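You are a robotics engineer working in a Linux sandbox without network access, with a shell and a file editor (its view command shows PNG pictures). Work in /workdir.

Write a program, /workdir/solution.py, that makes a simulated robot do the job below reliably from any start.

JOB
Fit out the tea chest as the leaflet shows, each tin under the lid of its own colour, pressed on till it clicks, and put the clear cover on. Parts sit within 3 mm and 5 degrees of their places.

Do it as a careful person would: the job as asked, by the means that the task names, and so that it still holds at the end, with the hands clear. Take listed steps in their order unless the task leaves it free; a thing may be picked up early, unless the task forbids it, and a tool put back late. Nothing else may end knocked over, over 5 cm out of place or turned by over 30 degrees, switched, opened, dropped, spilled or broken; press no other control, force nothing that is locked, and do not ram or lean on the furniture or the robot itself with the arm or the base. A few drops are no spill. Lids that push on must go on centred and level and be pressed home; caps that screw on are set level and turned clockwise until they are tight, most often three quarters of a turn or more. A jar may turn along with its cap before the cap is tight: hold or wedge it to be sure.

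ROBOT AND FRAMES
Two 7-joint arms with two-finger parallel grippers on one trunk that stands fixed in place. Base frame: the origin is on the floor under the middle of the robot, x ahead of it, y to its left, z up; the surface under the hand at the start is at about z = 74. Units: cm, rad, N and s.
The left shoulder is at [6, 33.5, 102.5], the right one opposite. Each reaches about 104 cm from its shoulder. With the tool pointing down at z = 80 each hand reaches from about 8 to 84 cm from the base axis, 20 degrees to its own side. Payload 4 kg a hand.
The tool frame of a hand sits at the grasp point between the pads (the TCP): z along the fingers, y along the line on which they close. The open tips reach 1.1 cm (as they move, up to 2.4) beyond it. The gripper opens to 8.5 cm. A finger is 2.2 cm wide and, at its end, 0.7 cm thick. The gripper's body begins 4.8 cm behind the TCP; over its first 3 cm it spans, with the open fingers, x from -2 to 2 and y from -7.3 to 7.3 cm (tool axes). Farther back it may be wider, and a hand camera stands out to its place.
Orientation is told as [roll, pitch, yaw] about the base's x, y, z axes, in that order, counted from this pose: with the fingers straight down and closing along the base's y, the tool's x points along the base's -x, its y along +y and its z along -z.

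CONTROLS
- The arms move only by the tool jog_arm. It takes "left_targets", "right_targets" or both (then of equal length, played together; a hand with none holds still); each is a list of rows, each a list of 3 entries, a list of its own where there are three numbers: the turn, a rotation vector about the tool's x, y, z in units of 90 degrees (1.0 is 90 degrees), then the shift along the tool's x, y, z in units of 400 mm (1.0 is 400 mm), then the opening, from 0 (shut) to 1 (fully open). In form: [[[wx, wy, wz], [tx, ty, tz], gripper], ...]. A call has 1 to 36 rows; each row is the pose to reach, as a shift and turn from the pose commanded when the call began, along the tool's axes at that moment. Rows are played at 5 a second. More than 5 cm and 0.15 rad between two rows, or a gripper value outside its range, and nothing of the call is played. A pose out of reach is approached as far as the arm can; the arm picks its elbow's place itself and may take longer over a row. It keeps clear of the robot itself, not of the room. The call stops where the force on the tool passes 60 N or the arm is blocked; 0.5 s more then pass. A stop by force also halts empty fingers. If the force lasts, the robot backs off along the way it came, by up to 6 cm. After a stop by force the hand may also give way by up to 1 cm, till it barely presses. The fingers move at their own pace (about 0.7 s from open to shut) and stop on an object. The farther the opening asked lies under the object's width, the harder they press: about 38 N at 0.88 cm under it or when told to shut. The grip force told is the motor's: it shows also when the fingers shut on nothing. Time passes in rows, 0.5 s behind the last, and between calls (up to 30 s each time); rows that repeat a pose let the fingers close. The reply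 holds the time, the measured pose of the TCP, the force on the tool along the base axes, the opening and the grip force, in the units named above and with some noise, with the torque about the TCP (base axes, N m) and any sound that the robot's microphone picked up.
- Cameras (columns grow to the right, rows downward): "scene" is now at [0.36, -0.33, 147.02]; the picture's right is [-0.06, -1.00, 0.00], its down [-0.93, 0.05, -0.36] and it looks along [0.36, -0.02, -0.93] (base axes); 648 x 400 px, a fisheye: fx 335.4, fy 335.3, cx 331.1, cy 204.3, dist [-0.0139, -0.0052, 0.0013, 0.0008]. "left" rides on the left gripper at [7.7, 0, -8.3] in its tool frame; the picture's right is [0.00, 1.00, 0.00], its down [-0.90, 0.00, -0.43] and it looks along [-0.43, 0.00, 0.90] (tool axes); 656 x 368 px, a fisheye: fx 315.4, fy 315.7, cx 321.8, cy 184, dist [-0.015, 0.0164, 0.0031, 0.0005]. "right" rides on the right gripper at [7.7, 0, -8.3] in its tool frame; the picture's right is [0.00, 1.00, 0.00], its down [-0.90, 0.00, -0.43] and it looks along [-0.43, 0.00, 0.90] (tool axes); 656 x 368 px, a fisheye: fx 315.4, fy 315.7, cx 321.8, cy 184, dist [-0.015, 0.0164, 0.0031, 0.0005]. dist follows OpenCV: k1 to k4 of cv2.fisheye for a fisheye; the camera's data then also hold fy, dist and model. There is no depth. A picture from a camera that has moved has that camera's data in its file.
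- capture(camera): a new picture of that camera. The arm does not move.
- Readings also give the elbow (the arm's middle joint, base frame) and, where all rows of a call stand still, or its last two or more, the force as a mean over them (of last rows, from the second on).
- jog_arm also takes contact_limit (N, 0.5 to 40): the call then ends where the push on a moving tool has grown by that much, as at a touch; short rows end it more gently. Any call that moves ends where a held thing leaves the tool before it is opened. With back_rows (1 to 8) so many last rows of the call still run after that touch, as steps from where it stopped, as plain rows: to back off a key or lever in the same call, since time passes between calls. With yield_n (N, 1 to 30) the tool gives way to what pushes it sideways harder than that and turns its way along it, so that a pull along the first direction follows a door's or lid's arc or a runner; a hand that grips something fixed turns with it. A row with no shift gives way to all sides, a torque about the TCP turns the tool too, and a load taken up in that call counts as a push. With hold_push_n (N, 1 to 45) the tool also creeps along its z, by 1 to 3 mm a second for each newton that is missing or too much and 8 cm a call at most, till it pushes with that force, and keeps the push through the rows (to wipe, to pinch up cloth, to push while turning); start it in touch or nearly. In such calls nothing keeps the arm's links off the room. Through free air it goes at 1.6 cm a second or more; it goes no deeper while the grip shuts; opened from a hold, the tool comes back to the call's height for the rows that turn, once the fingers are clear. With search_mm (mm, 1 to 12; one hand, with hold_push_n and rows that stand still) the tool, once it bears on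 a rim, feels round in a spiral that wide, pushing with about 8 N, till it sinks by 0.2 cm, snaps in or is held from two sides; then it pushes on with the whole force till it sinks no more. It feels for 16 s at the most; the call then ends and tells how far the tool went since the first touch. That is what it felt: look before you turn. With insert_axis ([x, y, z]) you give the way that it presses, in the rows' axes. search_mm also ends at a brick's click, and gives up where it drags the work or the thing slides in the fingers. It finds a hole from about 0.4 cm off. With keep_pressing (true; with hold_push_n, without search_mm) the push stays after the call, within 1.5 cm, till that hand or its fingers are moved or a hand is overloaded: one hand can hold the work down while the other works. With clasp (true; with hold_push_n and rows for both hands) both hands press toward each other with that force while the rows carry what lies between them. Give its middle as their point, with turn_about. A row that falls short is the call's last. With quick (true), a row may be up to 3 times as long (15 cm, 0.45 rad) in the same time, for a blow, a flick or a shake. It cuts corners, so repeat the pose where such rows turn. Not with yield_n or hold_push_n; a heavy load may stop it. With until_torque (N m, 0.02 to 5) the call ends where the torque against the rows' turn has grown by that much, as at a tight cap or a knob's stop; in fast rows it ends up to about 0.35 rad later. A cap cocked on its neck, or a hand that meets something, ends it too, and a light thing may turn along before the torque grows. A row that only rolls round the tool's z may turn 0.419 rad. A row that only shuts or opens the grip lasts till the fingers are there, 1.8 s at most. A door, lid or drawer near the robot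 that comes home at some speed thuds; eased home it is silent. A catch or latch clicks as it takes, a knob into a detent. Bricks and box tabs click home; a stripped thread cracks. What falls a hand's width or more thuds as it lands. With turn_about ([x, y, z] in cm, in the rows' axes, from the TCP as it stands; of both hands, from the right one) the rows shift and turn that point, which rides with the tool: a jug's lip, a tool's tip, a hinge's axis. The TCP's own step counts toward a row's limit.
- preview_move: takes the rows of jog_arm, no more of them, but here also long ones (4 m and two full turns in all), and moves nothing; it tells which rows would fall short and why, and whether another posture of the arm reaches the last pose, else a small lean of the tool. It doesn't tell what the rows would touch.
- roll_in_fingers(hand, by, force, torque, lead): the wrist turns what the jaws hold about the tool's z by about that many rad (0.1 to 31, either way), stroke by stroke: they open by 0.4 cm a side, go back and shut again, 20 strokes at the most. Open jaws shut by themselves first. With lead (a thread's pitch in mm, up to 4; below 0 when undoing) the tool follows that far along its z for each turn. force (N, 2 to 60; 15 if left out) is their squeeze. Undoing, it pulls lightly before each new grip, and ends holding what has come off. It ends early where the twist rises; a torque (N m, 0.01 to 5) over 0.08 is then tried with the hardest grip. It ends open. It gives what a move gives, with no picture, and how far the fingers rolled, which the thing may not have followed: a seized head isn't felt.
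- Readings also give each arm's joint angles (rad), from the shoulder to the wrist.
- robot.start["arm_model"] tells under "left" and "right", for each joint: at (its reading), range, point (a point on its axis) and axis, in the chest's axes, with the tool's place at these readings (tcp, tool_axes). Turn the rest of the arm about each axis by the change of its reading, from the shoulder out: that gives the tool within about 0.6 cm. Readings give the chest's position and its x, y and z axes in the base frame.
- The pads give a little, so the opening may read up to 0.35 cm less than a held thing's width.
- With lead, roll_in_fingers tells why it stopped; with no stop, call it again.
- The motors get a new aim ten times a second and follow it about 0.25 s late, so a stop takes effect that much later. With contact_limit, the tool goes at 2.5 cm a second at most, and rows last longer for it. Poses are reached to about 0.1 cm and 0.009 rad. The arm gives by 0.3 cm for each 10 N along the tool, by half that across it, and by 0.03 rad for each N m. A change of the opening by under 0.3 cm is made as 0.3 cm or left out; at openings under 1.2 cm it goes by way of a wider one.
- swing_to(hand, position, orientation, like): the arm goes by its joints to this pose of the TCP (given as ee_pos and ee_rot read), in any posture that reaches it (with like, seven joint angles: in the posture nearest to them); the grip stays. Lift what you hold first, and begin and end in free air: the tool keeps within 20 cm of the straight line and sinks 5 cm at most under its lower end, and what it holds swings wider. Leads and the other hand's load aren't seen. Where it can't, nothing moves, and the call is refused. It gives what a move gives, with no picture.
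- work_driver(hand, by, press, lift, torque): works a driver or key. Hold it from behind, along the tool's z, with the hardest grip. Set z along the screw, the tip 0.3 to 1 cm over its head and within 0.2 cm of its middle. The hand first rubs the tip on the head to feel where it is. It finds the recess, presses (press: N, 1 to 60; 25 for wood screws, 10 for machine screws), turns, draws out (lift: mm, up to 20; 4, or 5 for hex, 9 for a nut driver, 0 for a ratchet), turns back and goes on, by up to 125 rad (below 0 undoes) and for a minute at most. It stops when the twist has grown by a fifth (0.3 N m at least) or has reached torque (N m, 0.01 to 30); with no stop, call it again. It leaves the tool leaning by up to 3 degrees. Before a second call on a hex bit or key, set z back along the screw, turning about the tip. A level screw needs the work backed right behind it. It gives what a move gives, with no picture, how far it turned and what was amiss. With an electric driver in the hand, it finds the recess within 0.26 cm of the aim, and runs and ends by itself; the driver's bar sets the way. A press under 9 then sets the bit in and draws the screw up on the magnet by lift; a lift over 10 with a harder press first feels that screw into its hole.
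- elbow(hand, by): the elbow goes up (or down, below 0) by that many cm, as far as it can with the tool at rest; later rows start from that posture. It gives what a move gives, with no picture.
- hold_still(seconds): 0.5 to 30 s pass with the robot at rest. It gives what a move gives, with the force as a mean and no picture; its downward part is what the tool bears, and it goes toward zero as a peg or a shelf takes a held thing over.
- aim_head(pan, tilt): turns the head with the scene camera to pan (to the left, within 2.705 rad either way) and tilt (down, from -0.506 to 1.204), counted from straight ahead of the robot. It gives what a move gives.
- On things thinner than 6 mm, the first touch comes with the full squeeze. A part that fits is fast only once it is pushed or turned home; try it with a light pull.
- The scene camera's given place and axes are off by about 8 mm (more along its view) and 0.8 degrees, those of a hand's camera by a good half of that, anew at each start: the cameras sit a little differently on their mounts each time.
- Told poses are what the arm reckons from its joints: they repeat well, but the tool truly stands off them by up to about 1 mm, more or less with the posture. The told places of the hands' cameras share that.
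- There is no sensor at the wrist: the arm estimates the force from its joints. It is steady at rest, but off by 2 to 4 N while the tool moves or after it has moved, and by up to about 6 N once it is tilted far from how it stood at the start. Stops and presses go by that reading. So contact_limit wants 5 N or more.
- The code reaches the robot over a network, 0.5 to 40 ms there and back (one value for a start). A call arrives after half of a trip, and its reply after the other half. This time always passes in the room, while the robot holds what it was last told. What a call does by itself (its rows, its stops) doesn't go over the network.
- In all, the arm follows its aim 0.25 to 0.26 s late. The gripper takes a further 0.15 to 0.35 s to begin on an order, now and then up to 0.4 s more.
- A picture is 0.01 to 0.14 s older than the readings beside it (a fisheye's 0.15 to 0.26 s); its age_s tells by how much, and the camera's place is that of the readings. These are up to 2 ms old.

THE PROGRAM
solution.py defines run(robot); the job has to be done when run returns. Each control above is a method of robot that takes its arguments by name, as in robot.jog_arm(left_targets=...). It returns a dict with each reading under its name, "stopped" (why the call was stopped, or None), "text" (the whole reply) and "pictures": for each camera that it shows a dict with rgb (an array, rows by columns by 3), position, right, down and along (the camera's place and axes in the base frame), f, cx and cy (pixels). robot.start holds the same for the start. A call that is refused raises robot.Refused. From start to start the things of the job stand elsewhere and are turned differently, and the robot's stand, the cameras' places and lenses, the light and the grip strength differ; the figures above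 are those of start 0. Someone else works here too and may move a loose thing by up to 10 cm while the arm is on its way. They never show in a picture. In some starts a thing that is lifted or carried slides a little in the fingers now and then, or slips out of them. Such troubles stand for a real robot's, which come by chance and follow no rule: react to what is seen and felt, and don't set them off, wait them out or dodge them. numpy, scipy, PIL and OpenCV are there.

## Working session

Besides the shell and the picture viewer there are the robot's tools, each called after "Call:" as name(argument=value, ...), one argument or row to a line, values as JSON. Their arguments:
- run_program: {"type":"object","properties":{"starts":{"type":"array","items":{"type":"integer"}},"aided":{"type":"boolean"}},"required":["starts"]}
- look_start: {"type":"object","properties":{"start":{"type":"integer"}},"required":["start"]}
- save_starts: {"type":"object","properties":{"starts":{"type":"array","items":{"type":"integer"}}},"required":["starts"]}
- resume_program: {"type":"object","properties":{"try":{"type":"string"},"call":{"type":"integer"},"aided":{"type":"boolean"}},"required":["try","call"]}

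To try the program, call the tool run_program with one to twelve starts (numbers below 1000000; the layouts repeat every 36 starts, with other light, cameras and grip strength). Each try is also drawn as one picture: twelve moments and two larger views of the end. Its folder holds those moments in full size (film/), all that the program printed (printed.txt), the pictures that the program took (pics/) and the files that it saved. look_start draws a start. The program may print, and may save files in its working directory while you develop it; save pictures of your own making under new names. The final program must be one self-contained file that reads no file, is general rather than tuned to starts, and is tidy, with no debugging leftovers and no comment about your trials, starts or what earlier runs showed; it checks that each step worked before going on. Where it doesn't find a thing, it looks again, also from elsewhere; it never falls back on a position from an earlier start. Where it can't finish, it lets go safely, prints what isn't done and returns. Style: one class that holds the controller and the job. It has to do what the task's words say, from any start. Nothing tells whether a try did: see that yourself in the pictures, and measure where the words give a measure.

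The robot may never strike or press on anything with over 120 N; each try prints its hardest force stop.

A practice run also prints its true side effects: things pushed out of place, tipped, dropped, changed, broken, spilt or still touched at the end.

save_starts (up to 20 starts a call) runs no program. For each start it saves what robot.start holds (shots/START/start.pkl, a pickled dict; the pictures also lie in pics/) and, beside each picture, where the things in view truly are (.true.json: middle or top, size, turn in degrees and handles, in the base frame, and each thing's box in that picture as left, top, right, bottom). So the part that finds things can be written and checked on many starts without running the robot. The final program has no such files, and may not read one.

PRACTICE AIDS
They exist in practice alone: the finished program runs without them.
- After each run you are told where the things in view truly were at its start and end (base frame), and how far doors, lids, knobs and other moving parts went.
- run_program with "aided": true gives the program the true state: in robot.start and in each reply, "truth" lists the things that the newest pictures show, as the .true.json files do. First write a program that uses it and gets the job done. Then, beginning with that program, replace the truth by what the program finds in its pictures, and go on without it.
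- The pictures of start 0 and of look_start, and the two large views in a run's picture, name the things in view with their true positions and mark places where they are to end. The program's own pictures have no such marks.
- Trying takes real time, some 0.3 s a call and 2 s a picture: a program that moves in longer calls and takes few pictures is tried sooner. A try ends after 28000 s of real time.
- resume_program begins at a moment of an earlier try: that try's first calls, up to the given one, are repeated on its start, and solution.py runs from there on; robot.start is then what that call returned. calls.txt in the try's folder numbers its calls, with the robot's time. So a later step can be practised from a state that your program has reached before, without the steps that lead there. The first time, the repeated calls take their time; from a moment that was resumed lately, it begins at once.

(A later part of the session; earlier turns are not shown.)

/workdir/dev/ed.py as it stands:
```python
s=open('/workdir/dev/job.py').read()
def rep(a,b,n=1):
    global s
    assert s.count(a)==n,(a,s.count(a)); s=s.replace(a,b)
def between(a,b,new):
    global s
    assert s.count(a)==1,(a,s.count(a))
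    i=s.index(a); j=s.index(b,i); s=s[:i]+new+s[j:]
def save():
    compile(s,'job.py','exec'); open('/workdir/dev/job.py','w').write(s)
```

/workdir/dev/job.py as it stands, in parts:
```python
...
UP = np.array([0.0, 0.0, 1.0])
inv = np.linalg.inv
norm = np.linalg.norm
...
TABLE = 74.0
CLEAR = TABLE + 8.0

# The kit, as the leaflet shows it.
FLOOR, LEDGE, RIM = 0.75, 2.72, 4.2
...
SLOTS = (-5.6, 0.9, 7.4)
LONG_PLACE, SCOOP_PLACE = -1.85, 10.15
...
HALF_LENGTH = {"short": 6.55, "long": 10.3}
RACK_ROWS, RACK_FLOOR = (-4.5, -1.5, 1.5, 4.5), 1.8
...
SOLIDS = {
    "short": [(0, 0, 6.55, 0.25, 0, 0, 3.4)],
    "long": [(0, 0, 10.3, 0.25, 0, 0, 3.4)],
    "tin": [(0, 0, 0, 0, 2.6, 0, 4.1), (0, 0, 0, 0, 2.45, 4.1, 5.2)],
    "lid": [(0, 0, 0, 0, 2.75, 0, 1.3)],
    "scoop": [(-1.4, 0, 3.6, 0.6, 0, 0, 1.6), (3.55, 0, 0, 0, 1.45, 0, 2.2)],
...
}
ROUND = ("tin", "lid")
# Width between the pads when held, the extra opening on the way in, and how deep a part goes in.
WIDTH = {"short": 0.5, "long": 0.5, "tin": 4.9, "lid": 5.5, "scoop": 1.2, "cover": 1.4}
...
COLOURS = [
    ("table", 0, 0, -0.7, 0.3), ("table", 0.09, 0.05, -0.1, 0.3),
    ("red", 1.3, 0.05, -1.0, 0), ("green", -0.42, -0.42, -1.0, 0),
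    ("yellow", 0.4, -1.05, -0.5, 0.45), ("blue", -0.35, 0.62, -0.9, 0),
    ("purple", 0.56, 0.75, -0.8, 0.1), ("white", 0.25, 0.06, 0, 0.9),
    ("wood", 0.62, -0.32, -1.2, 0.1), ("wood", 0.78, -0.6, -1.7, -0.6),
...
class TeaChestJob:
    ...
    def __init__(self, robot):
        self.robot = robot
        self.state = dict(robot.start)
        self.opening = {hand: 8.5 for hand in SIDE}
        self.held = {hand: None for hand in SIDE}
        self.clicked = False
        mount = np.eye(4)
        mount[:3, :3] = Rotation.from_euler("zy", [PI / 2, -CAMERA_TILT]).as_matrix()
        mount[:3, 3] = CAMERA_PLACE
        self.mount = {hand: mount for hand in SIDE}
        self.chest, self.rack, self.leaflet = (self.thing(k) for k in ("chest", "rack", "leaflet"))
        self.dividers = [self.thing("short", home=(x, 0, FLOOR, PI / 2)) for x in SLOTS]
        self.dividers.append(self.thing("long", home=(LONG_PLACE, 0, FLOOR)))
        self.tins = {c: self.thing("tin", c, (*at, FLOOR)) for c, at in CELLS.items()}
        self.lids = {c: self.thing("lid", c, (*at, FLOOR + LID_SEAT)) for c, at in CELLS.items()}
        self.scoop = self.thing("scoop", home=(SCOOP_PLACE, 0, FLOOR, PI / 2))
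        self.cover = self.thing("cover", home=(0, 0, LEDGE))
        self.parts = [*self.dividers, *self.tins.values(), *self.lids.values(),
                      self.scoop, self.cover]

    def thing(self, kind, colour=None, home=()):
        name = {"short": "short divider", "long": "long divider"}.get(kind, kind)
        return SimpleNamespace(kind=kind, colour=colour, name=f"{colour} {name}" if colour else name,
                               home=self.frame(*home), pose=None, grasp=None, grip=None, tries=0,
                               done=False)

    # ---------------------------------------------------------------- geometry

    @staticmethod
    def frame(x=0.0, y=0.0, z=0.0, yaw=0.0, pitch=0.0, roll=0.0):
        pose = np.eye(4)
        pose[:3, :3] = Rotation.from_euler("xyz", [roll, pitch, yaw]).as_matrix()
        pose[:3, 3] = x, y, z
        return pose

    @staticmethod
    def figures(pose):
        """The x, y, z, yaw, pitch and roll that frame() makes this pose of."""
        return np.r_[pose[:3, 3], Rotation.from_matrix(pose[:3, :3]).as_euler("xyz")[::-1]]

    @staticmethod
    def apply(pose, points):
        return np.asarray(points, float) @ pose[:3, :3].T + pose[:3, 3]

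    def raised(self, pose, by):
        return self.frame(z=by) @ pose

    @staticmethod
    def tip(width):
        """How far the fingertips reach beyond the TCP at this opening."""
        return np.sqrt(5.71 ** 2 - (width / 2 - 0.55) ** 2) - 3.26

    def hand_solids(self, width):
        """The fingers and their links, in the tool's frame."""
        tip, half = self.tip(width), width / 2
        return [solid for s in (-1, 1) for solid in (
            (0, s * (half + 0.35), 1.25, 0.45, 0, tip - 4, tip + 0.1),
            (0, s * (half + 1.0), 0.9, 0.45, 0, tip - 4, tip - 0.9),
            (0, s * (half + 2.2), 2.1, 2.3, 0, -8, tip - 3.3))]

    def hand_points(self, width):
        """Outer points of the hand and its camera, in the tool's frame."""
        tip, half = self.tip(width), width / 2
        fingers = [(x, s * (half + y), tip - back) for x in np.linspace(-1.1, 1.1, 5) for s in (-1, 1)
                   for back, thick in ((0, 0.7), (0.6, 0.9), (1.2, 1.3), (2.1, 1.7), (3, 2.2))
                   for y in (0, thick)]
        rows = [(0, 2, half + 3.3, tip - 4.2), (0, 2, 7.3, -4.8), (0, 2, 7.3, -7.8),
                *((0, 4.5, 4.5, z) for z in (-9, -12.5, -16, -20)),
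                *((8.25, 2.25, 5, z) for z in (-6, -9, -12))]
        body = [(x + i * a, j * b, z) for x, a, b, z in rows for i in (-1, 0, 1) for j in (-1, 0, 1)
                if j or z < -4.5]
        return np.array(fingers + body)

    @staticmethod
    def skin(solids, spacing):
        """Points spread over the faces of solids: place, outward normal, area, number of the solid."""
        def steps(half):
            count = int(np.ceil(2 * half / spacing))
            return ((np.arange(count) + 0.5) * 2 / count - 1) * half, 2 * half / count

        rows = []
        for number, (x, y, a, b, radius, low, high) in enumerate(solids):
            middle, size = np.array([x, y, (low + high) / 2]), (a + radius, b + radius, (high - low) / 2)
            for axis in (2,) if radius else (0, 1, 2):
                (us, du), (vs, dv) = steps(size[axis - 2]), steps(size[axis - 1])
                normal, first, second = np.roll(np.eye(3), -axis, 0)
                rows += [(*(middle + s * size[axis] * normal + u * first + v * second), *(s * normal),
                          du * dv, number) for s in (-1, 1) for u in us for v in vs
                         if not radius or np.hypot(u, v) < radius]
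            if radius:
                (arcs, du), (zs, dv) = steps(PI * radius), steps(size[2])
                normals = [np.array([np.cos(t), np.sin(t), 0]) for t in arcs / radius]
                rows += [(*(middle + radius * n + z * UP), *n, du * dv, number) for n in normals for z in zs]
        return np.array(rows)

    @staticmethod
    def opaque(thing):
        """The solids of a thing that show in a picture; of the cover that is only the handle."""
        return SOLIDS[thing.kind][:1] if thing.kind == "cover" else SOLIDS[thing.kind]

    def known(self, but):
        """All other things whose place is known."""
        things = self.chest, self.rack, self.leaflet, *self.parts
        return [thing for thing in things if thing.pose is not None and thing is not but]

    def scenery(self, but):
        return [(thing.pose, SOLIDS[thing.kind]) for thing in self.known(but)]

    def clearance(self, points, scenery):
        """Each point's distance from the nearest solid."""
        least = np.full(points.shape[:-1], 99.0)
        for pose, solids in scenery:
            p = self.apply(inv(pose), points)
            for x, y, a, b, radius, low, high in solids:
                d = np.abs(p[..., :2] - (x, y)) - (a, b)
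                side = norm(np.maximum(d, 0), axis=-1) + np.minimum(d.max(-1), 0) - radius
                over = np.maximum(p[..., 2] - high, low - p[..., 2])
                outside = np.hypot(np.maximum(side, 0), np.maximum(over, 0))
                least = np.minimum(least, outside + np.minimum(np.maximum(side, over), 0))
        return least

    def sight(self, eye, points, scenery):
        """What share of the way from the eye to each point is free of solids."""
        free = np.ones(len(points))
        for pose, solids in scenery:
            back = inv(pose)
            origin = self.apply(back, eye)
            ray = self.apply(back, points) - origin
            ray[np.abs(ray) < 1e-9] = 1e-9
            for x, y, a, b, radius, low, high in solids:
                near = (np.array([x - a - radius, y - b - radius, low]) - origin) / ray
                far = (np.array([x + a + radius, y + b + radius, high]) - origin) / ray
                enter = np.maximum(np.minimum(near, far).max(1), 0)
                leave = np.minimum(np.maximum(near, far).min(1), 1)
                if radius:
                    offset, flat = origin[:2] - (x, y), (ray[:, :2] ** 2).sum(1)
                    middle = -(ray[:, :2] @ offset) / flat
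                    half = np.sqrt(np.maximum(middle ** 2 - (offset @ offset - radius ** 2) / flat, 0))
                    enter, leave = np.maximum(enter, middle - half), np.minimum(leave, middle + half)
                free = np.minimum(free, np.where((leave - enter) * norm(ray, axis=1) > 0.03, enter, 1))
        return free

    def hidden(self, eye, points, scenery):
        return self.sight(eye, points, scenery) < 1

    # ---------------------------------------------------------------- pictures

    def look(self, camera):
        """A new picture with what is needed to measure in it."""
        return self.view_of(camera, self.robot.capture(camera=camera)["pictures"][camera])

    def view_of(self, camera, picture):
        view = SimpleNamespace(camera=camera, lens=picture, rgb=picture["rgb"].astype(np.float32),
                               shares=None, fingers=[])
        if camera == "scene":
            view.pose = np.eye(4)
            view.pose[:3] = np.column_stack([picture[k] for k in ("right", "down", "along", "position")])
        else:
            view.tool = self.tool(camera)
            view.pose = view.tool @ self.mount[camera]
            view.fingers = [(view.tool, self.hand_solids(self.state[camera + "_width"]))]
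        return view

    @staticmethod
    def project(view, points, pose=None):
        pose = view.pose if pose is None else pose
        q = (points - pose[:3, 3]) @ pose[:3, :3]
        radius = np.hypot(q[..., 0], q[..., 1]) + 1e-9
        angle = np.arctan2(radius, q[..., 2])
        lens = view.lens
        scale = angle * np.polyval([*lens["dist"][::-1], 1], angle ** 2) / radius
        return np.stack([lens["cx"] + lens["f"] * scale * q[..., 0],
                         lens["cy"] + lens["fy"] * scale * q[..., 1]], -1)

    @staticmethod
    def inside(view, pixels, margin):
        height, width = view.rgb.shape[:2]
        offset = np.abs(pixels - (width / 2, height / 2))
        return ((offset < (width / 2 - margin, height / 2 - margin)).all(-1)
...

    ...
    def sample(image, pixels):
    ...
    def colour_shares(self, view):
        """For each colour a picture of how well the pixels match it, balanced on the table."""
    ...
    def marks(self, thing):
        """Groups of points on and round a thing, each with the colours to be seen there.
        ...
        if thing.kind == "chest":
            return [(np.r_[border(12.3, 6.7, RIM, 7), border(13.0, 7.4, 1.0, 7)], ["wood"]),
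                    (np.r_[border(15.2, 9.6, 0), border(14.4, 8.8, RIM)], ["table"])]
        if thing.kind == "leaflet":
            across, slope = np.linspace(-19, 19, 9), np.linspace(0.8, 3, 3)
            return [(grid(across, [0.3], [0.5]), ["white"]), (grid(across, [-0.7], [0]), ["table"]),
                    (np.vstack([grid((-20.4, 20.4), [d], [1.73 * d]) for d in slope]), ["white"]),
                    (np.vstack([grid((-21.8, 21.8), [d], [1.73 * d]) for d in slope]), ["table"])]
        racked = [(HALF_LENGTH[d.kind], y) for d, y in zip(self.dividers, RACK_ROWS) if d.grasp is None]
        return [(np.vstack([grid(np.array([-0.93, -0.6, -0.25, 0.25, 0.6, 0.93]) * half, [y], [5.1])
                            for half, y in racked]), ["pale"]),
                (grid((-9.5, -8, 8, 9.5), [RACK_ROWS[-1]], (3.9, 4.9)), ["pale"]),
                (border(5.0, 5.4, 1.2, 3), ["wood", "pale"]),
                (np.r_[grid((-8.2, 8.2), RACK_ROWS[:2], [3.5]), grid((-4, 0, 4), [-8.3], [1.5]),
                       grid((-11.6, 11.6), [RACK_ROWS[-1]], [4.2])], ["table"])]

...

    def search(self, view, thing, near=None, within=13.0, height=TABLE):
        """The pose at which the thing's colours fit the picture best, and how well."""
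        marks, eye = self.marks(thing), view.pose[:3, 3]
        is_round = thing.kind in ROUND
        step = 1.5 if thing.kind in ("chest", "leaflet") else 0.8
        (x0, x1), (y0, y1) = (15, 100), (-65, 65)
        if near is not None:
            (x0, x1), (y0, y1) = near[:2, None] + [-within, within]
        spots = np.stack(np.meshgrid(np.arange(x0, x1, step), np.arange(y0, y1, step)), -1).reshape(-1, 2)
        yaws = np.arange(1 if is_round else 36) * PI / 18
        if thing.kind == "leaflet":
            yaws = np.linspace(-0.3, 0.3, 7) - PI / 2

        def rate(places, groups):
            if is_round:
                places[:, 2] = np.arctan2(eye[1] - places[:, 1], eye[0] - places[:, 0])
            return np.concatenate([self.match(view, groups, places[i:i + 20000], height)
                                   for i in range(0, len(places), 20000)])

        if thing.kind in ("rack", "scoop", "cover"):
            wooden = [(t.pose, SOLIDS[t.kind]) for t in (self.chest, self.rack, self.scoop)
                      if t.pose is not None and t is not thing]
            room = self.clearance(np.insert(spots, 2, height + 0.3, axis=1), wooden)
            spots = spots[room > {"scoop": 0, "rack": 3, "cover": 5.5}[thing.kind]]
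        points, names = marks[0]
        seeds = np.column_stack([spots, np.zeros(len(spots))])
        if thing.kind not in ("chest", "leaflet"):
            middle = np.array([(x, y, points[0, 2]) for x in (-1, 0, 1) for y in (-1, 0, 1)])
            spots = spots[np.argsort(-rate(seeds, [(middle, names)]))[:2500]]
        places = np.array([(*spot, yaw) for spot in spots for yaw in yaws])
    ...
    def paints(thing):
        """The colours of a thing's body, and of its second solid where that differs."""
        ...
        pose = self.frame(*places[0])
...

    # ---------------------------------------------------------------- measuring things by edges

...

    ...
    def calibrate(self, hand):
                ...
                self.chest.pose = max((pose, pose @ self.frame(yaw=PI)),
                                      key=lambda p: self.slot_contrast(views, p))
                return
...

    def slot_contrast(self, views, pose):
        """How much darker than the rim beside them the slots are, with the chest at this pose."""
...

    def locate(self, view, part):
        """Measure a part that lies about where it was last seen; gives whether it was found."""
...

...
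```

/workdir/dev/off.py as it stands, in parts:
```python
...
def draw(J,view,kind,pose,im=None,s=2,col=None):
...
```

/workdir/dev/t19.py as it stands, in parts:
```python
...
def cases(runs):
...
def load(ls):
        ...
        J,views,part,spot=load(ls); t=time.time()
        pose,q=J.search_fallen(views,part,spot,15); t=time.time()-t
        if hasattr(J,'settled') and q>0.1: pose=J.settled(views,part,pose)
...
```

View /tmp/a.png

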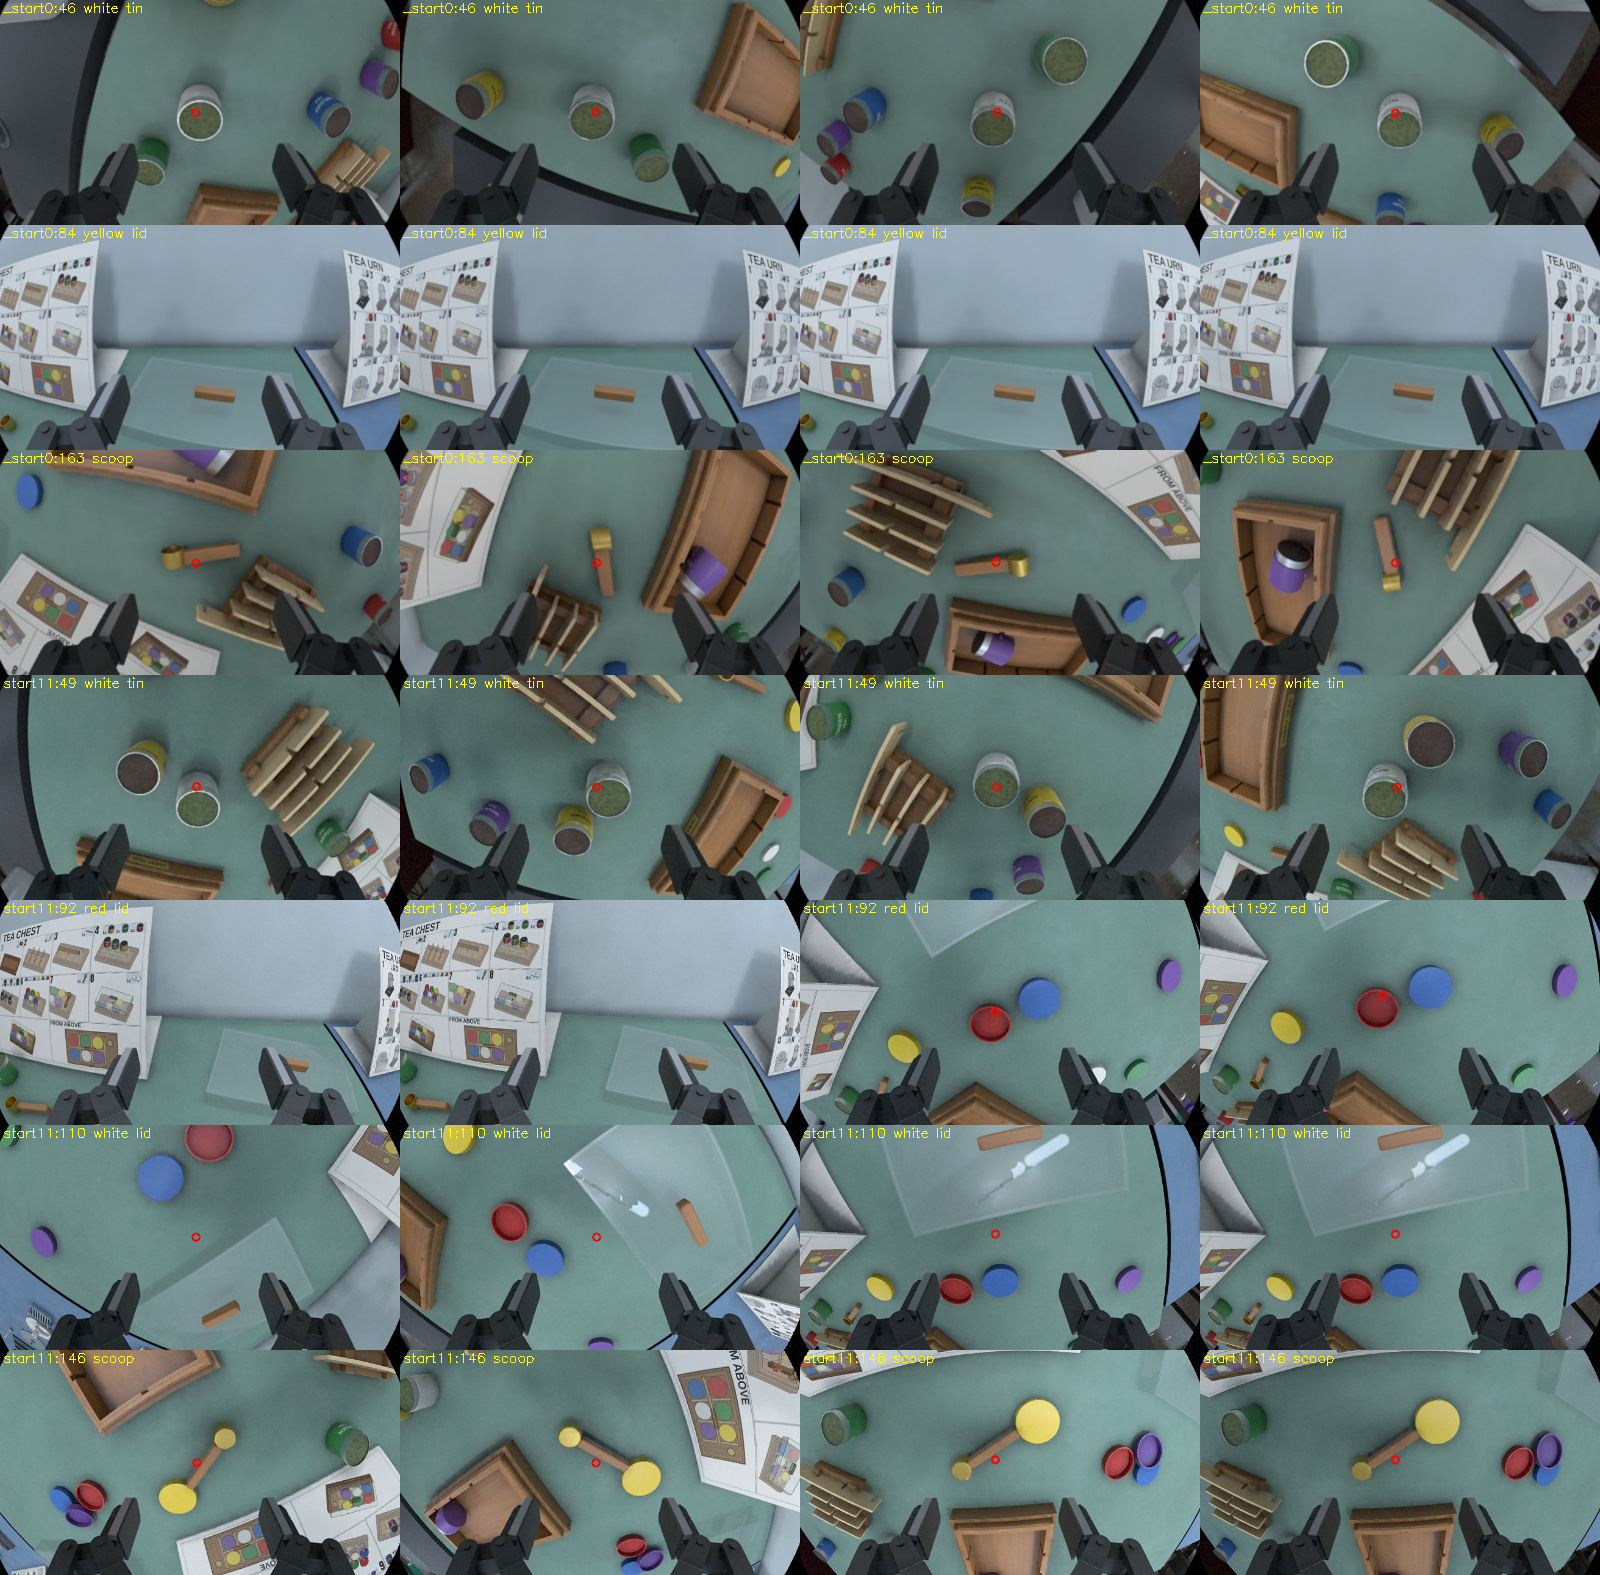

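```bash
cd /workdir/dev && cat > /tmp/v.py <<'P'
import sys; sys.path.insert(0,'/workdir/dev')
from t19 import *
ims=[]
for run,ls in cases(['016_start0','016_start11','015_start3']):
    J,views,part,spot=load(ls)
    if not ('white tin' in part.name or 'scoop' in part.name or ls[-1]['n']==45): continue
    row=[]
    for v in views[:2]:
        im=draw(J,v,None,None,s=1); sh=J.colour_shares(v)
        p=J.paints(part); e=np.zeros_like(im)
        for k,names in enumerate(p): e[...,2-k]=255*np.clip(sum(sh[n] for n in names),0,1)
        e[...,0]=255*sh['wood' if part.kind=='short' else 'pale']
        row+=[im[60:310,160:500],e[60:310,160:500]]
    ims.append(np.hstack(row))
cv2.imwrite('/tmp/a.png',np.vstack(ims))
P
python3 /tmp/v.py
```

```text
(no output)
```

View /tmp/a.png

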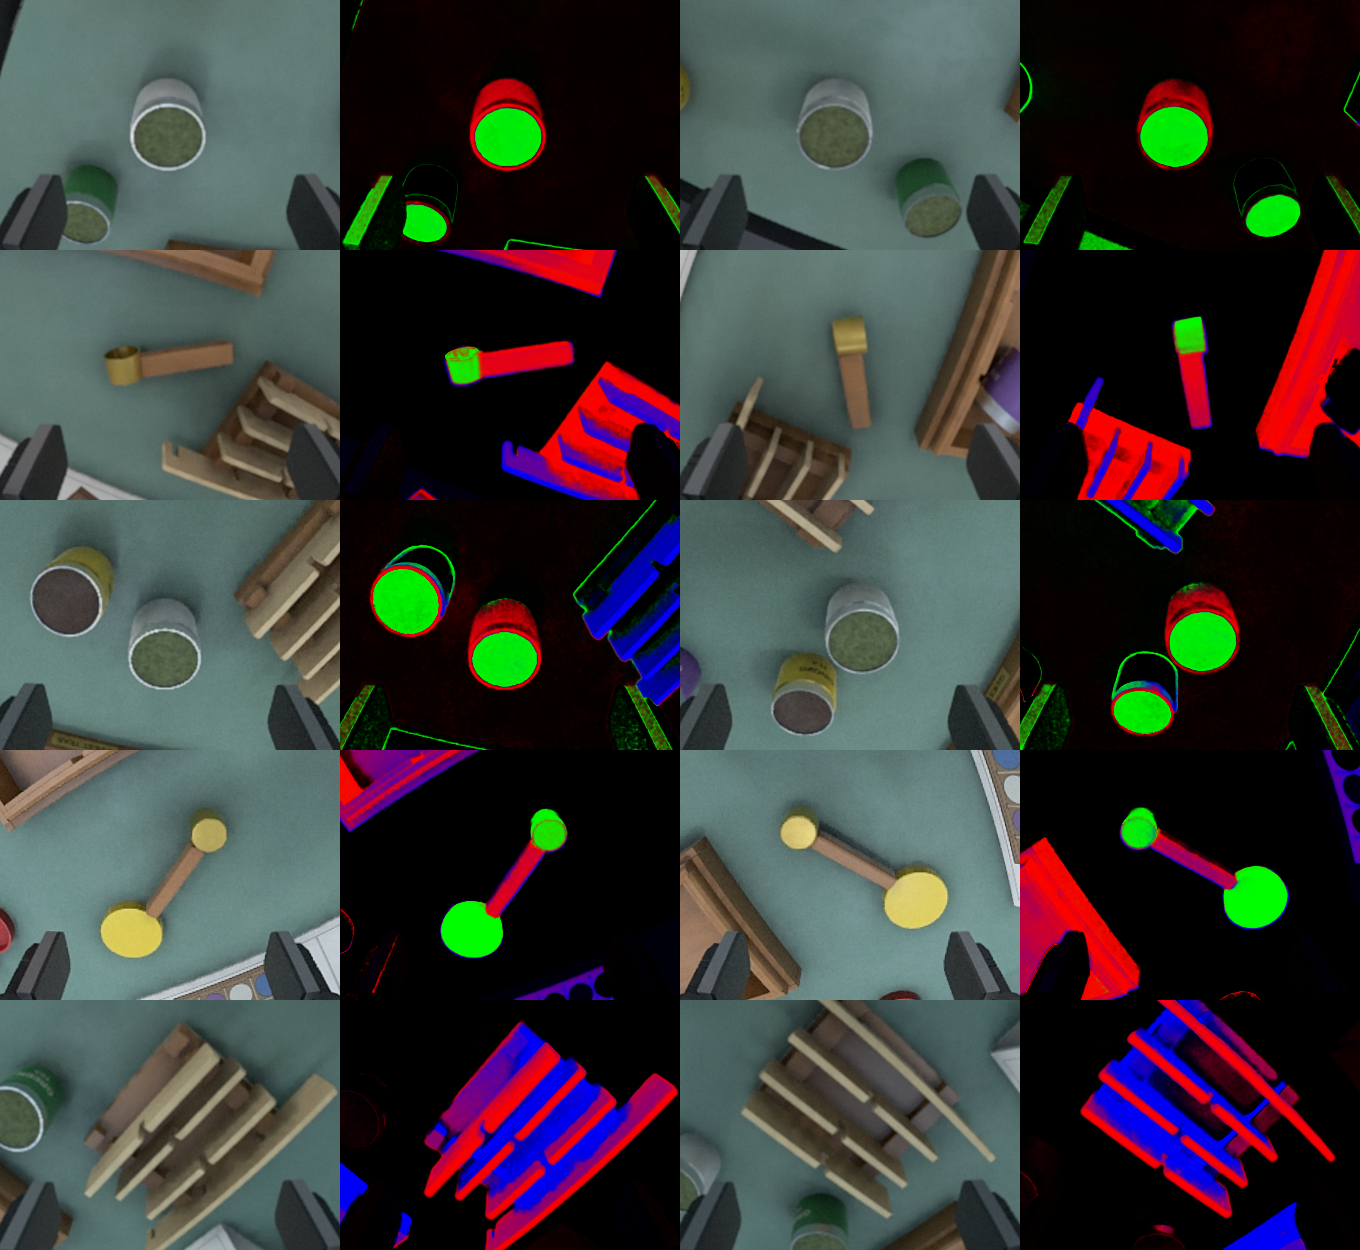

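```bash
cd /workdir/dev && cp job.py job_v3.py && python3 - <<'P'
from ed import *
rep('''CLEAR = TABLE + 8.0
''','''TABLE_MIDDLE, TABLE_HALF = np.array([57.5, 0, TABLE]), (42.5, 65)
CLEAR = TABLE + 8.0
ELBOW_UP = (0.0, 0.3, 0.0, 1.5, 0.0, 1.4, 0.0)
''')
rep('''ROUND = ("tin", "lid")
''','''HAND_BODY = [(0, 0, 2, 7.3, 0, -7.8, -4.8), (0, 0, 0, 0, 4.5, -24, -7.8), (8.25, 0, 2.25, 5, 0, -12, -6)]
ROUND = ("tin", "lid")
# Narrow gaps that tell which way round a thing is: a point in each, and the direction across it.
GAPS = {
    "chest": [(x, y, RIM, 1, 0, 0) for x in SLOTS for y in (-6.4, 6.4)] + [(-12.0, 0, RIM, 0, 1, 0)],
    "short": [(0, 0, z, 1, 0, 0) for z in (2.3, 2.7, 3.1)],
    "long": [(x - LONG_PLACE, 0, z, 1, 0, 0) for x in SLOTS for z in (0.3, 0.7, 1.1)],
}
''')
between('    def thing(self, kind','    # ---------------------------------------------------------------- geometry','''    def thing(self, kind, colour=None, home=()):
        """A part's stage is ready (it stands upright), astray (it may lie anyhow), placed or done."""
        name = f"{kind} divider" if kind in HALF_LENGTH else f"{colour} {kind}" if colour else kind
        return SimpleNamespace(kind=kind, colour=colour, name=name, home=self.frame(*home), pose=None,
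                               stage="ready", racked=kind in HALF_LENGTH, hand=None, grasp=None,
                               grip=None, clicked=False, jams=0)

''')
rep("        self.clicked = False\n        mount","        mount")
rep('''    def raised(self, pose, by):''','''    def turned(self, pose, point, *angles):
        """The pose, turned about a point of its own by this yaw, pitch and roll."""
        return pose @ self.frame(*point, *angles) @ self.frame(*-np.asarray(point, float))

    def raised(self, pose, by):''')
rep('''    def known(self, but):''','''    def middle(self, thing):
        """The middle of what shows of a thing, in its own frame."""
        return np.array([0, 0, (self.opaque(thing)[0][5] + self.opaque(thing)[-1][6]) / 2])

    def known(self, but):''')
rep("for d, y in zip(self.dividers, RACK_ROWS) if d.grasp is None]","for d, y in zip(self.dividers, RACK_ROWS) if d.racked]")
between('''        (x0, x1), (y0, y1) = (15, 100), (-65, 65)''','''        yaws = np.arange(1 if is_round''','''        spots = self.spots(near, within, step)
''')
rep('''    def search(self, view, thing, near=None''','''    @staticmethod
    def spots(near, within, step):
        """A grid of x and y over the table; with `near`, over the part of it round that point."""
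        axes = [np.arange(middle - half, middle + half, step) for middle, half in zip(TABLE_MIDDLE, TABLE_HALF)]
        spots = np.stack(np.meshgrid(*axes), -1).reshape(-1, 2)
        if near is None:
            return spots
        distance = np.abs(spots - near[:2]).max(1)
        return spots[distance < distance.min() + within]

    def search(self, view, thing, near=None''')
rep('''        points, names = marks[0]
        seeds =''','''        if thing is not self.leaflet and self.leaflet.pose is not None:
            across, behind, _ = self.apply(inv(self.leaflet.pose), np.insert(spots, 2, height, axis=1)).T
            spots = spots[(np.abs(across) > 21) | (behind < 0)]
        points, names = marks[0]
        seeds =''')
between('    @staticmethod\n    def paints(thing):','    # ---------------------------------------------------------------- measuring things by edges','''    @staticmethod
    def paints(thing):
        """The colours of a thing's first solid, and of its second one where they differ."""
        return {"tin": [[thing.colour], ["tea"]], "lid": [[thing.colour]],
                "short": [["pale", "wood"]], "long": [["pale", "wood"]],
                "scoop": [["wood"], ["brass", "yellow"]],
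                "leaflet": [[colour[0] for colour in COLOURS]]}.get(thing.kind, [["wood"]])

    def depths(self, view, scenery):
        """A picture of how far these solids are from the camera, up to FAR."""
        height, width = view.rgb.shape[:2]
        lens = view.lens
        pixels = np.dstack(np.meshgrid(range(0, width, 2), range(0, height, 2))).reshape(-1, 2) + 0.5
        flat = (pixels - (lens["cx"], lens["cy"])) / (lens["f"], lens["fy"])
        radius = norm(flat, axis=1, keepdims=True) + 1e-9
        angle = radius / np.polyval([*lens["dist"][::-1], 1], radius ** 2)
        ends = self.apply(view.pose, FAR * np.c_[flat / radius * np.sin(angle), np.cos(angle)])
        depths = FAR * self.sight(view.pose[:3, 3], ends, scenery).reshape(height // 2, -1)
        return cv2.resize(depths, (width, height), interpolation=cv2.INTER_NEAREST)

    def evidence(self, view, part):
        """How far each pixel speaks for each of the part's paints, and the depth of known things.

        A colour says nothing where a known thing has it too.
        """
        shares = self.colour_shares(view)
        others = [(sum(self.paints(t), []), self.depths(view, [(t.pose, self.opaque(t))]))
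                  for t in self.known(part)]
        others.append((list(shares), self.depths(view, view.fingers)))
        nearest = np.min([depths for _, depths in others], 0)
        maps = []
        for names in self.paints(part):
            value = 0.4 * (sum(shares[name] for name in names) - 1)
            for name in names:
                alike = np.any([depths < np.minimum(nearest + 0.1, FAR)
                                for paints, depths in others if name in paints], 0)
                value += shares[name] ** 2 * (1 - cv2.dilate(alike.astype(np.uint8), np.ones((7, 7))))
            maps.append(value)
        return np.dstack(maps), nearest

    def agreement(self, clues, skin, turns, places, blur):
        """For a skin at each of these turns and places: the area that fits the pictures, and all its area in them."""
        world = np.einsum("nij,pj->npi", turns, skin[:, :3]) + places[:, None]
        normals = np.einsum("nij,pj->npi", turns, skin[:, 3:6])
        fitting, whole = 0, 1e-6
        for view, maps, depths in clues:
            rays = view.pose[:3, 3] - world
            distances = norm(rays, axis=-1)
            pixels = self.project(view, world)
            areas = skin[:, 6] * np.maximum((normals * rays).sum(-1) / distances, 0)
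            at = tuple(np.clip(np.round(pixels[..., ::-1]), 0, np.array(depths.shape) - 1).astype(int).T)
            seen = self.inside(view, pixels, 2) & (distances < depths[at].T + 0.5)
            blurred = cv2.GaussianBlur(maps, (0, 0), blur * view.lens["f"] / np.median(distances))
            values = np.atleast_3d(blurred)[(*at, skin[:, 7:].astype(int))].T
            fitting, whole = fitting + (areas * seen * values).sum(1), whole + areas.sum(1)
        return fitting - whole * np.maximum(TABLE - world[..., 2].min(1), 0) / 2, whole

    def search_fallen(self, views, part, near=None, within=20.0):
        """The pose, in any attitude, at which the part's colours fit the pictures best, and how well."""
        solids, middle = self.opaque(part), self.middle(part)
        skin = self.skin(solids, 0.7)
        skin = skin[self.clearance(skin[:, :3] + 0.05 * skin[:, 3:6], [(np.eye(4), solids)]) > 0]
        if part.kind == "tin":
            skin = skin[(skin[:, 7] == 0) | (skin[:, 5] > 0)]
        skin[:, :3] -= middle
        squares = np.abs(skin[:, :3]).max(0) ** 2
        levers = np.sqrt(squares.sum() - squares)
        clues = [(view, *self.evidence(view, part)) for view in views]

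        spots = np.vstack([np.insert(self.spots(near, within, 1.0), 2, TABLE + z, axis=1)
                           for z in np.arange(0.5, middle[2] + 7)])
        specks = np.array([(0, 0, 0, *UP, 1, paint) for paint in range(len(self.paints(part)))])
        likely = self.agreement([(view, maps.clip(0), depths) for view, maps, depths in clues], specks,
                                np.tile(np.eye(3), (len(spots), 1, 1)), spots, 0.8)[0]
        spots = spots[np.argsort(-likely)[:300]]
        random = np.random.default_rng(self.searches)
        self.searches += 1
        turns = Rotation.random(6000, random_state=random)
        places, kin = spots[random.integers(len(spots), size=6000)], 1
        for size, keep in zip(np.geomspace(1.5, 0.05, 24), np.geomspace(80, 6, 24).astype(int)):
            some = skin if size < 0.5 else random.permutation(skin)[:120]
            fitting, whole = self.agreement(clues, some, turns.as_matrix(), places, max(0.5 * size, 0.2))
            best = fitting.reshape(-1, kin).argmax(1) + np.arange(0, len(fitting), kin)
            best, kin = best[np.argsort(-fitting[best])[:keep]], 30
            nudges = random.normal(size=(keep * kin, 6)) * size * random.random((keep * kin, 1))
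            nudges[::kin] = 0
            turns = turns[best.repeat(kin)] * Rotation.from_rotvec(nudges[:, 3:] / levers)
            places = places[best.repeat(kin)] + nudges[:, :3]
        pose = self.frame(*places[0])
        pose[:3, :3] = turns[0].as_matrix()
        return pose @ self.frame(*-middle), fitting[best[0]] / whole[best[0]]

    def lights(self, views, thing, points):
        """For each view the log of the red light at these points, and which of them it shows."""
        others = [(t.pose, self.opaque(t)) for t in self.known(thing)]
        for view in views:
            pixels = self.project(view, points)
            hidden = self.hidden(view.pose[:3, 3], points.reshape(-1, 3) + 0.2 * UP, others + view.fingers)
            yield (np.log(self.sample(view.rgb, pixels)[..., 0].clip(0) + 6),
                   self.inside(view, pixels, 3) & ~hidden.reshape(points.shape[:-1]))

    def gap_contrast(self, views, thing, pose):
        """How much darker than their sides the thing's slots or notches are, at this pose."""
        gaps = np.array(GAPS[thing.kind])
        points = self.apply(pose, gaps[:, None, :3] + np.array([[-0.8], [0], [0.8]]) * gaps[:, None, 3:])
        return sum((np.minimum(light[:, 0], light[:, 2]) - light[:, 1])[seen.all(1)].sum()
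                   for light, seen in self.lights(views, thing, points))

    def hollowness(self, views, part, pose):
        """Above 0 if the side of a lid or of the scoop's bowl that should be open shows an inner wall."""
        x, *_, radius, low, high = SOLIDS[part.kind][-1]
        z, way = (low, -1) if part.kind == "lid" else (high, 1)
        points = self.apply(pose, [[(x + r * np.cos(a), r * np.sin(a), z) for a in np.arange(24) * PI / 12]
                                   for r in (radius - 0.35) * np.array([0.4, 0.7, 0.85, 1])])
        total = 0.0
        for view, (light, seen) in zip(views, self.lights(views, part, points)):
            ray = view.pose[:3, 3] - points[0, 0]
            if way * ray @ pose[:3, 2] > 0.3 * norm(ray) and seen.mean() > 0.5:
                total += min(np.ptp(np.percentile(light[seen], (4, 60))), 0.4) - 0.15
        return total

    def settled(self, views, part, pose):
        """A rough pose put the right way round, and flat on the table if it is nearly so."""
        middle = self.middle(part)
        if part.kind in ROUND or part is self.cover:
            x, y, z = pose[:3, 2 * (part.kind in ROUND)]
            pitch = np.arccos(np.clip(z, -1, 1)) - (part is self.cover) * PI / 2
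            pose = self.frame(*self.apply(pose, middle), np.arctan2(y, x), pitch) @ self.frame(*-middle)
        if part.kind in HALF_LENGTH:
            ways = [self.turned(pose, middle, yaw, 0, roll) @ self.frame(x) for yaw in (0, PI)
                    for roll in (0, PI) for x in np.linspace(-0.6, 0.6, 7)]
            pose = max(ways, key=lambda p: self.gap_contrast(views, part, p))
        elif part.kind in ("lid", "scoop"):
            pose = max((pose, self.turned(pose, middle, 0, 0, PI)), key=lambda p: self.hollowness(views, part, p))
        level = self.frame(*self.apply(pose, middle))
        axis = pose[:3, np.abs(pose[2, :3]).argmax()]
        level[:3, :3] = Rotation.from_rotvec(np.cross(axis * np.sign(axis[2]), UP)).as_matrix() @ pose[:3, :3]
        level = level @ self.frame(*-middle)
        level = self.raised(level, TABLE - self.apply(level, self.skin(SOLIDS[part.kind], 0.7)[:, :3])[:, 2].min())
        points = self.skin(self.opaque(part), 0.7)[:, :3]
        return level if np.abs(self.apply(level - pose, points)[:, 2]).max() < 0.55 else pose

''')
rep("        mount = np.eye(4)\n","        self.searches = 0\n        mount = np.eye(4)\n")
rep("CLEAR = TABLE + 8.0\n","CLEAR, FAR = TABLE + 8.0, 200.0\n")
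between('    def slot_contrast(','    def locate(','')
rep("key=lambda p: self.slot_contrast(views, p))","key=lambda p: self.gap_contrast(views, self.chest, p))")
save()
P
cat >> off.py <<'P'
_revive=revive
def revive(l,cls=None):
    r=_revive(l,cls); J=r[0] if isinstance(r,tuple) else r
    J.__dict__.setdefault('searches',0)
    for p in J.parts+[J.chest,J.rack,J.leaflet]:
        if not hasattr(p,'stage'): p.stage='done' if p.done else 'ready'; p.racked=p.kind in HALF_LENGTH and p.grasp is None
    return r
P
sed -i 's/J.search_fallen(views,part,spot,15)/J.search_fallen(views,part,spot)/' t19.py; python3 t19.py 015_start3 015_start8 015_start10 016_start0 016_start11
```

```text
015_start3 45 short divider q 0.25 tilt 102 (array([-0.28, -0.19, -1.7 ]), 0) 5.7s
015_start3 68 long divider q 0.85 tilt 90 (array([-0.09, -0.15, -0.28]), 91) 6.1s
015_start3 86 blue tin q 0.00 tilt 100 (array([ -18.21, -223.3 ,   74.5 ]), 90) 5.2s
015_start8 44 short divider q 0.87 tilt 90 (array([-0.07,  0.07,  0.05]), 90) 5.6s
015_start8 62 short divider q 0.88 tilt 90 (array([-0.06,  0.02,  0.05]), 90) 5.9s
015_start8 88 long divider q 0.63 tilt 78 (array([-0.07, -0.06, -0.43]), 61) 6.5s
015_start8 106 blue tin q 0.69 tilt 90 (array([-0.03,  0.08, -0.02]), 90) 5.8s
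015_start10 46 short divider q 0.48 tilt 138 (array([ 0.26, -0.59, -0.39]), 24) 5.8s
015_start10 64 short divider q 0.86 tilt 90 (array([-0.  , -0.09,  0.05]), 90) 6.4s
015_start10 82 long divider q 0.73 tilt 93 (array([ 0.02,  0.01, -0.21]), 98) 6.1s
015_start10 100 red tin q 0.81 tilt 180 (array([ 0.02, -0.04,  0.  ]), 180) 5.7s
016_start0 46 white tin q 0.44 tilt 0 (array([ 0.05, -0.04,  0.  ]), 0) 6.0s
016_start0 64 purple tin q 0.81 tilt 90 (array([ 0.03,  0.14, -0.1 ]), 90) 5.5s
016_start0 84 yellow lid q 0.00 tilt 144 (array([-19.27, -16.9 ,   1.79]), 0) 4.6s
016_start0 144 purple lid q 0.85 tilt 180  4.5s
016_start0 163 scoop q 0.42 tilt 90 (array([-0.03, -0.18, -0.01]), 90) 4.6s
016_start11 49 white tin q 0.44 tilt 0 (array([-0.03, -0.12,  0.  ]), 0) 5.1s
016_start11 67 purple tin q 0.79 tilt 89 (array([-0.11, -0.04, -0.15]), 90) 5.1s
016_start11 92 red lid q 0.37 tilt 180 (array([-0.2 ,  0.11,  0.05]), 180) 4.7s
016_start11 110 white lid q 0.10 tilt 78  4.2s
016_start11 128 purple lid q 0.91 tilt 167  4.4s
016_start11 146 scoop q 0.34 tilt 0 (array([-0.15,  0.06,  0.1 ]), 177) 4.6s
```

View /tmp/a.png

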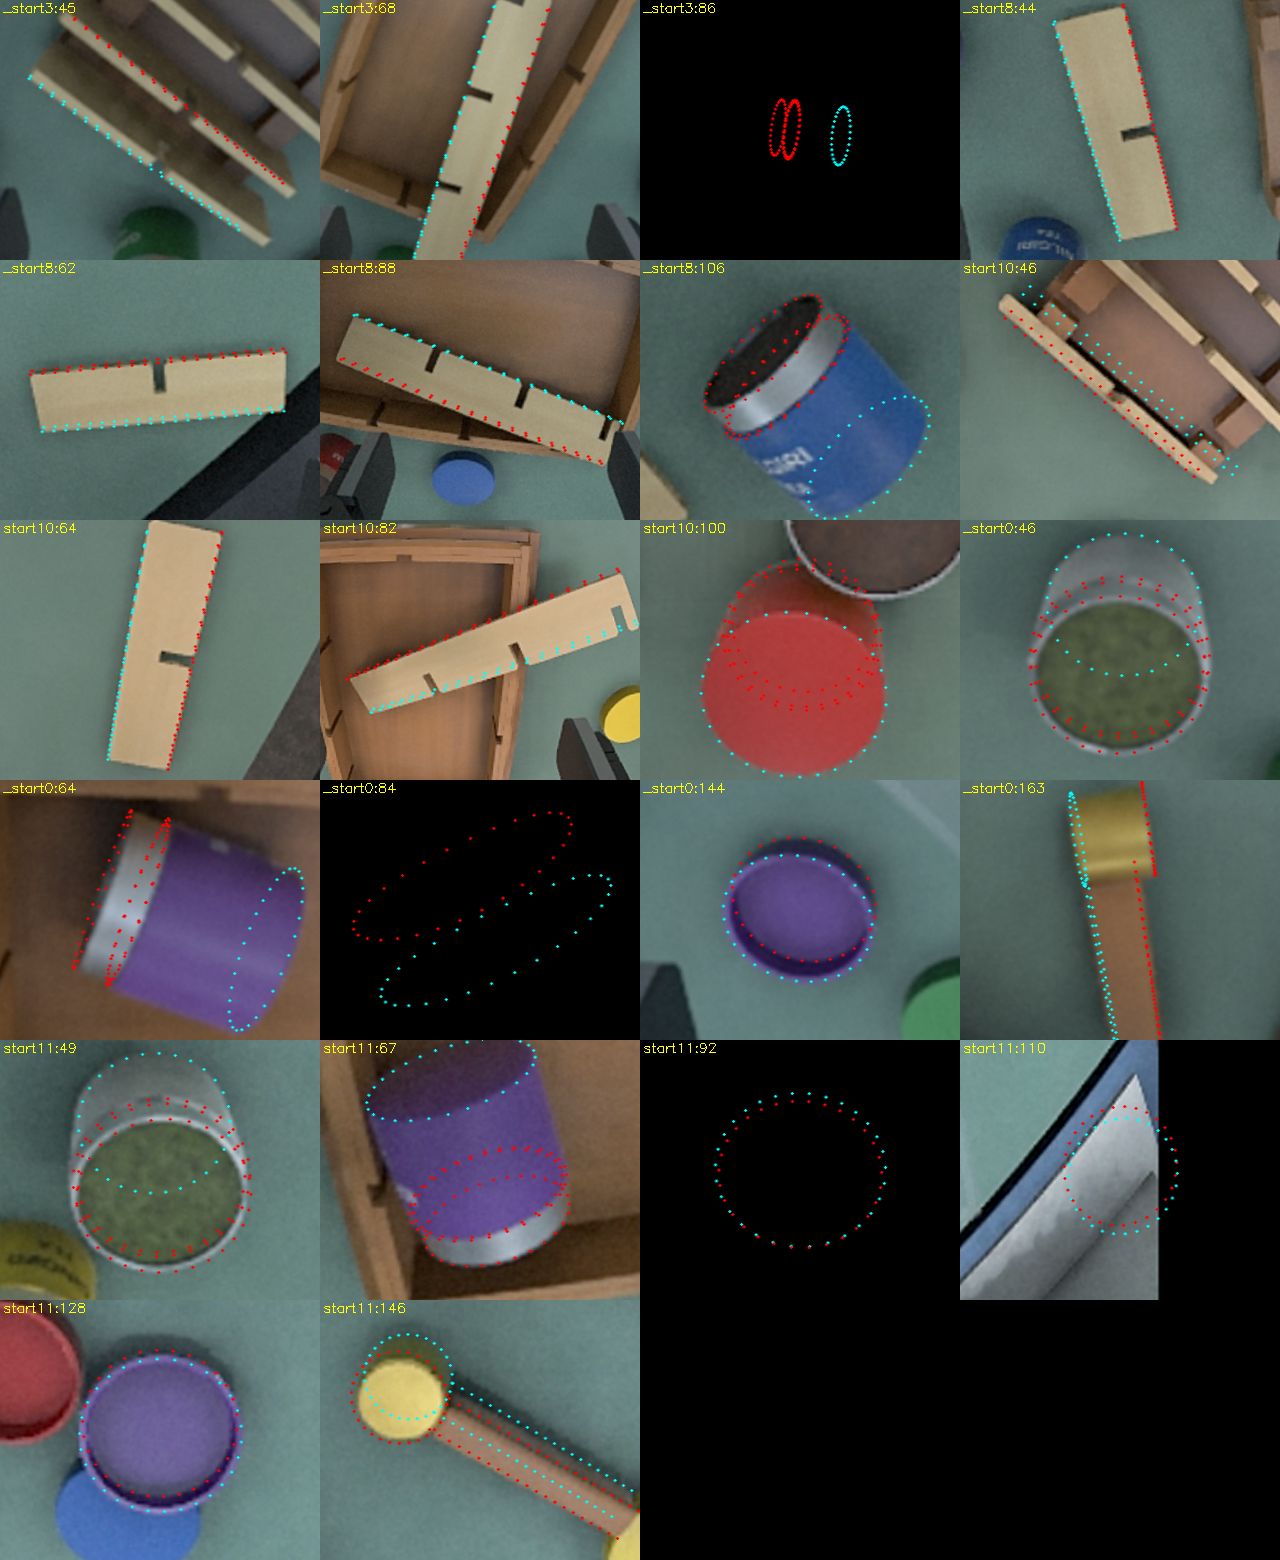

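```bash
cd /workdir/dev && cat > /tmp/v.py <<'P'
import sys; sys.path.insert(0,'/workdir/dev')
from t19 import *
ims=[]
for run,ls in cases(['015_start3','015_start10','015_start8']):
    if (run,ls[-1]['n']) not in (('015_start3',45),('015_start10',46),('015_start8',88)): continue
    J,views,part,spot=load(ls)
    row=[];row2=[]
    for v in views:
        im=draw(J,v,None,None,s=1); e,d=J.evidence(v,part); e=e[...,0]
        e=np.dstack([255*(d<200)*0.3,255*e.clip(0,1),255*(-2*e).clip(0,1)]).astype(np.uint8)
        row+=[im[60:310,150:510]]; row2+=[e[60:310,150:510]]
    ims+=[np.hstack(row),np.hstack(row2)]
cv2.imwrite('/tmp/a.png',np.vstack(ims))
P
python3 /tmp/v.py
```

```text
(no output)
```

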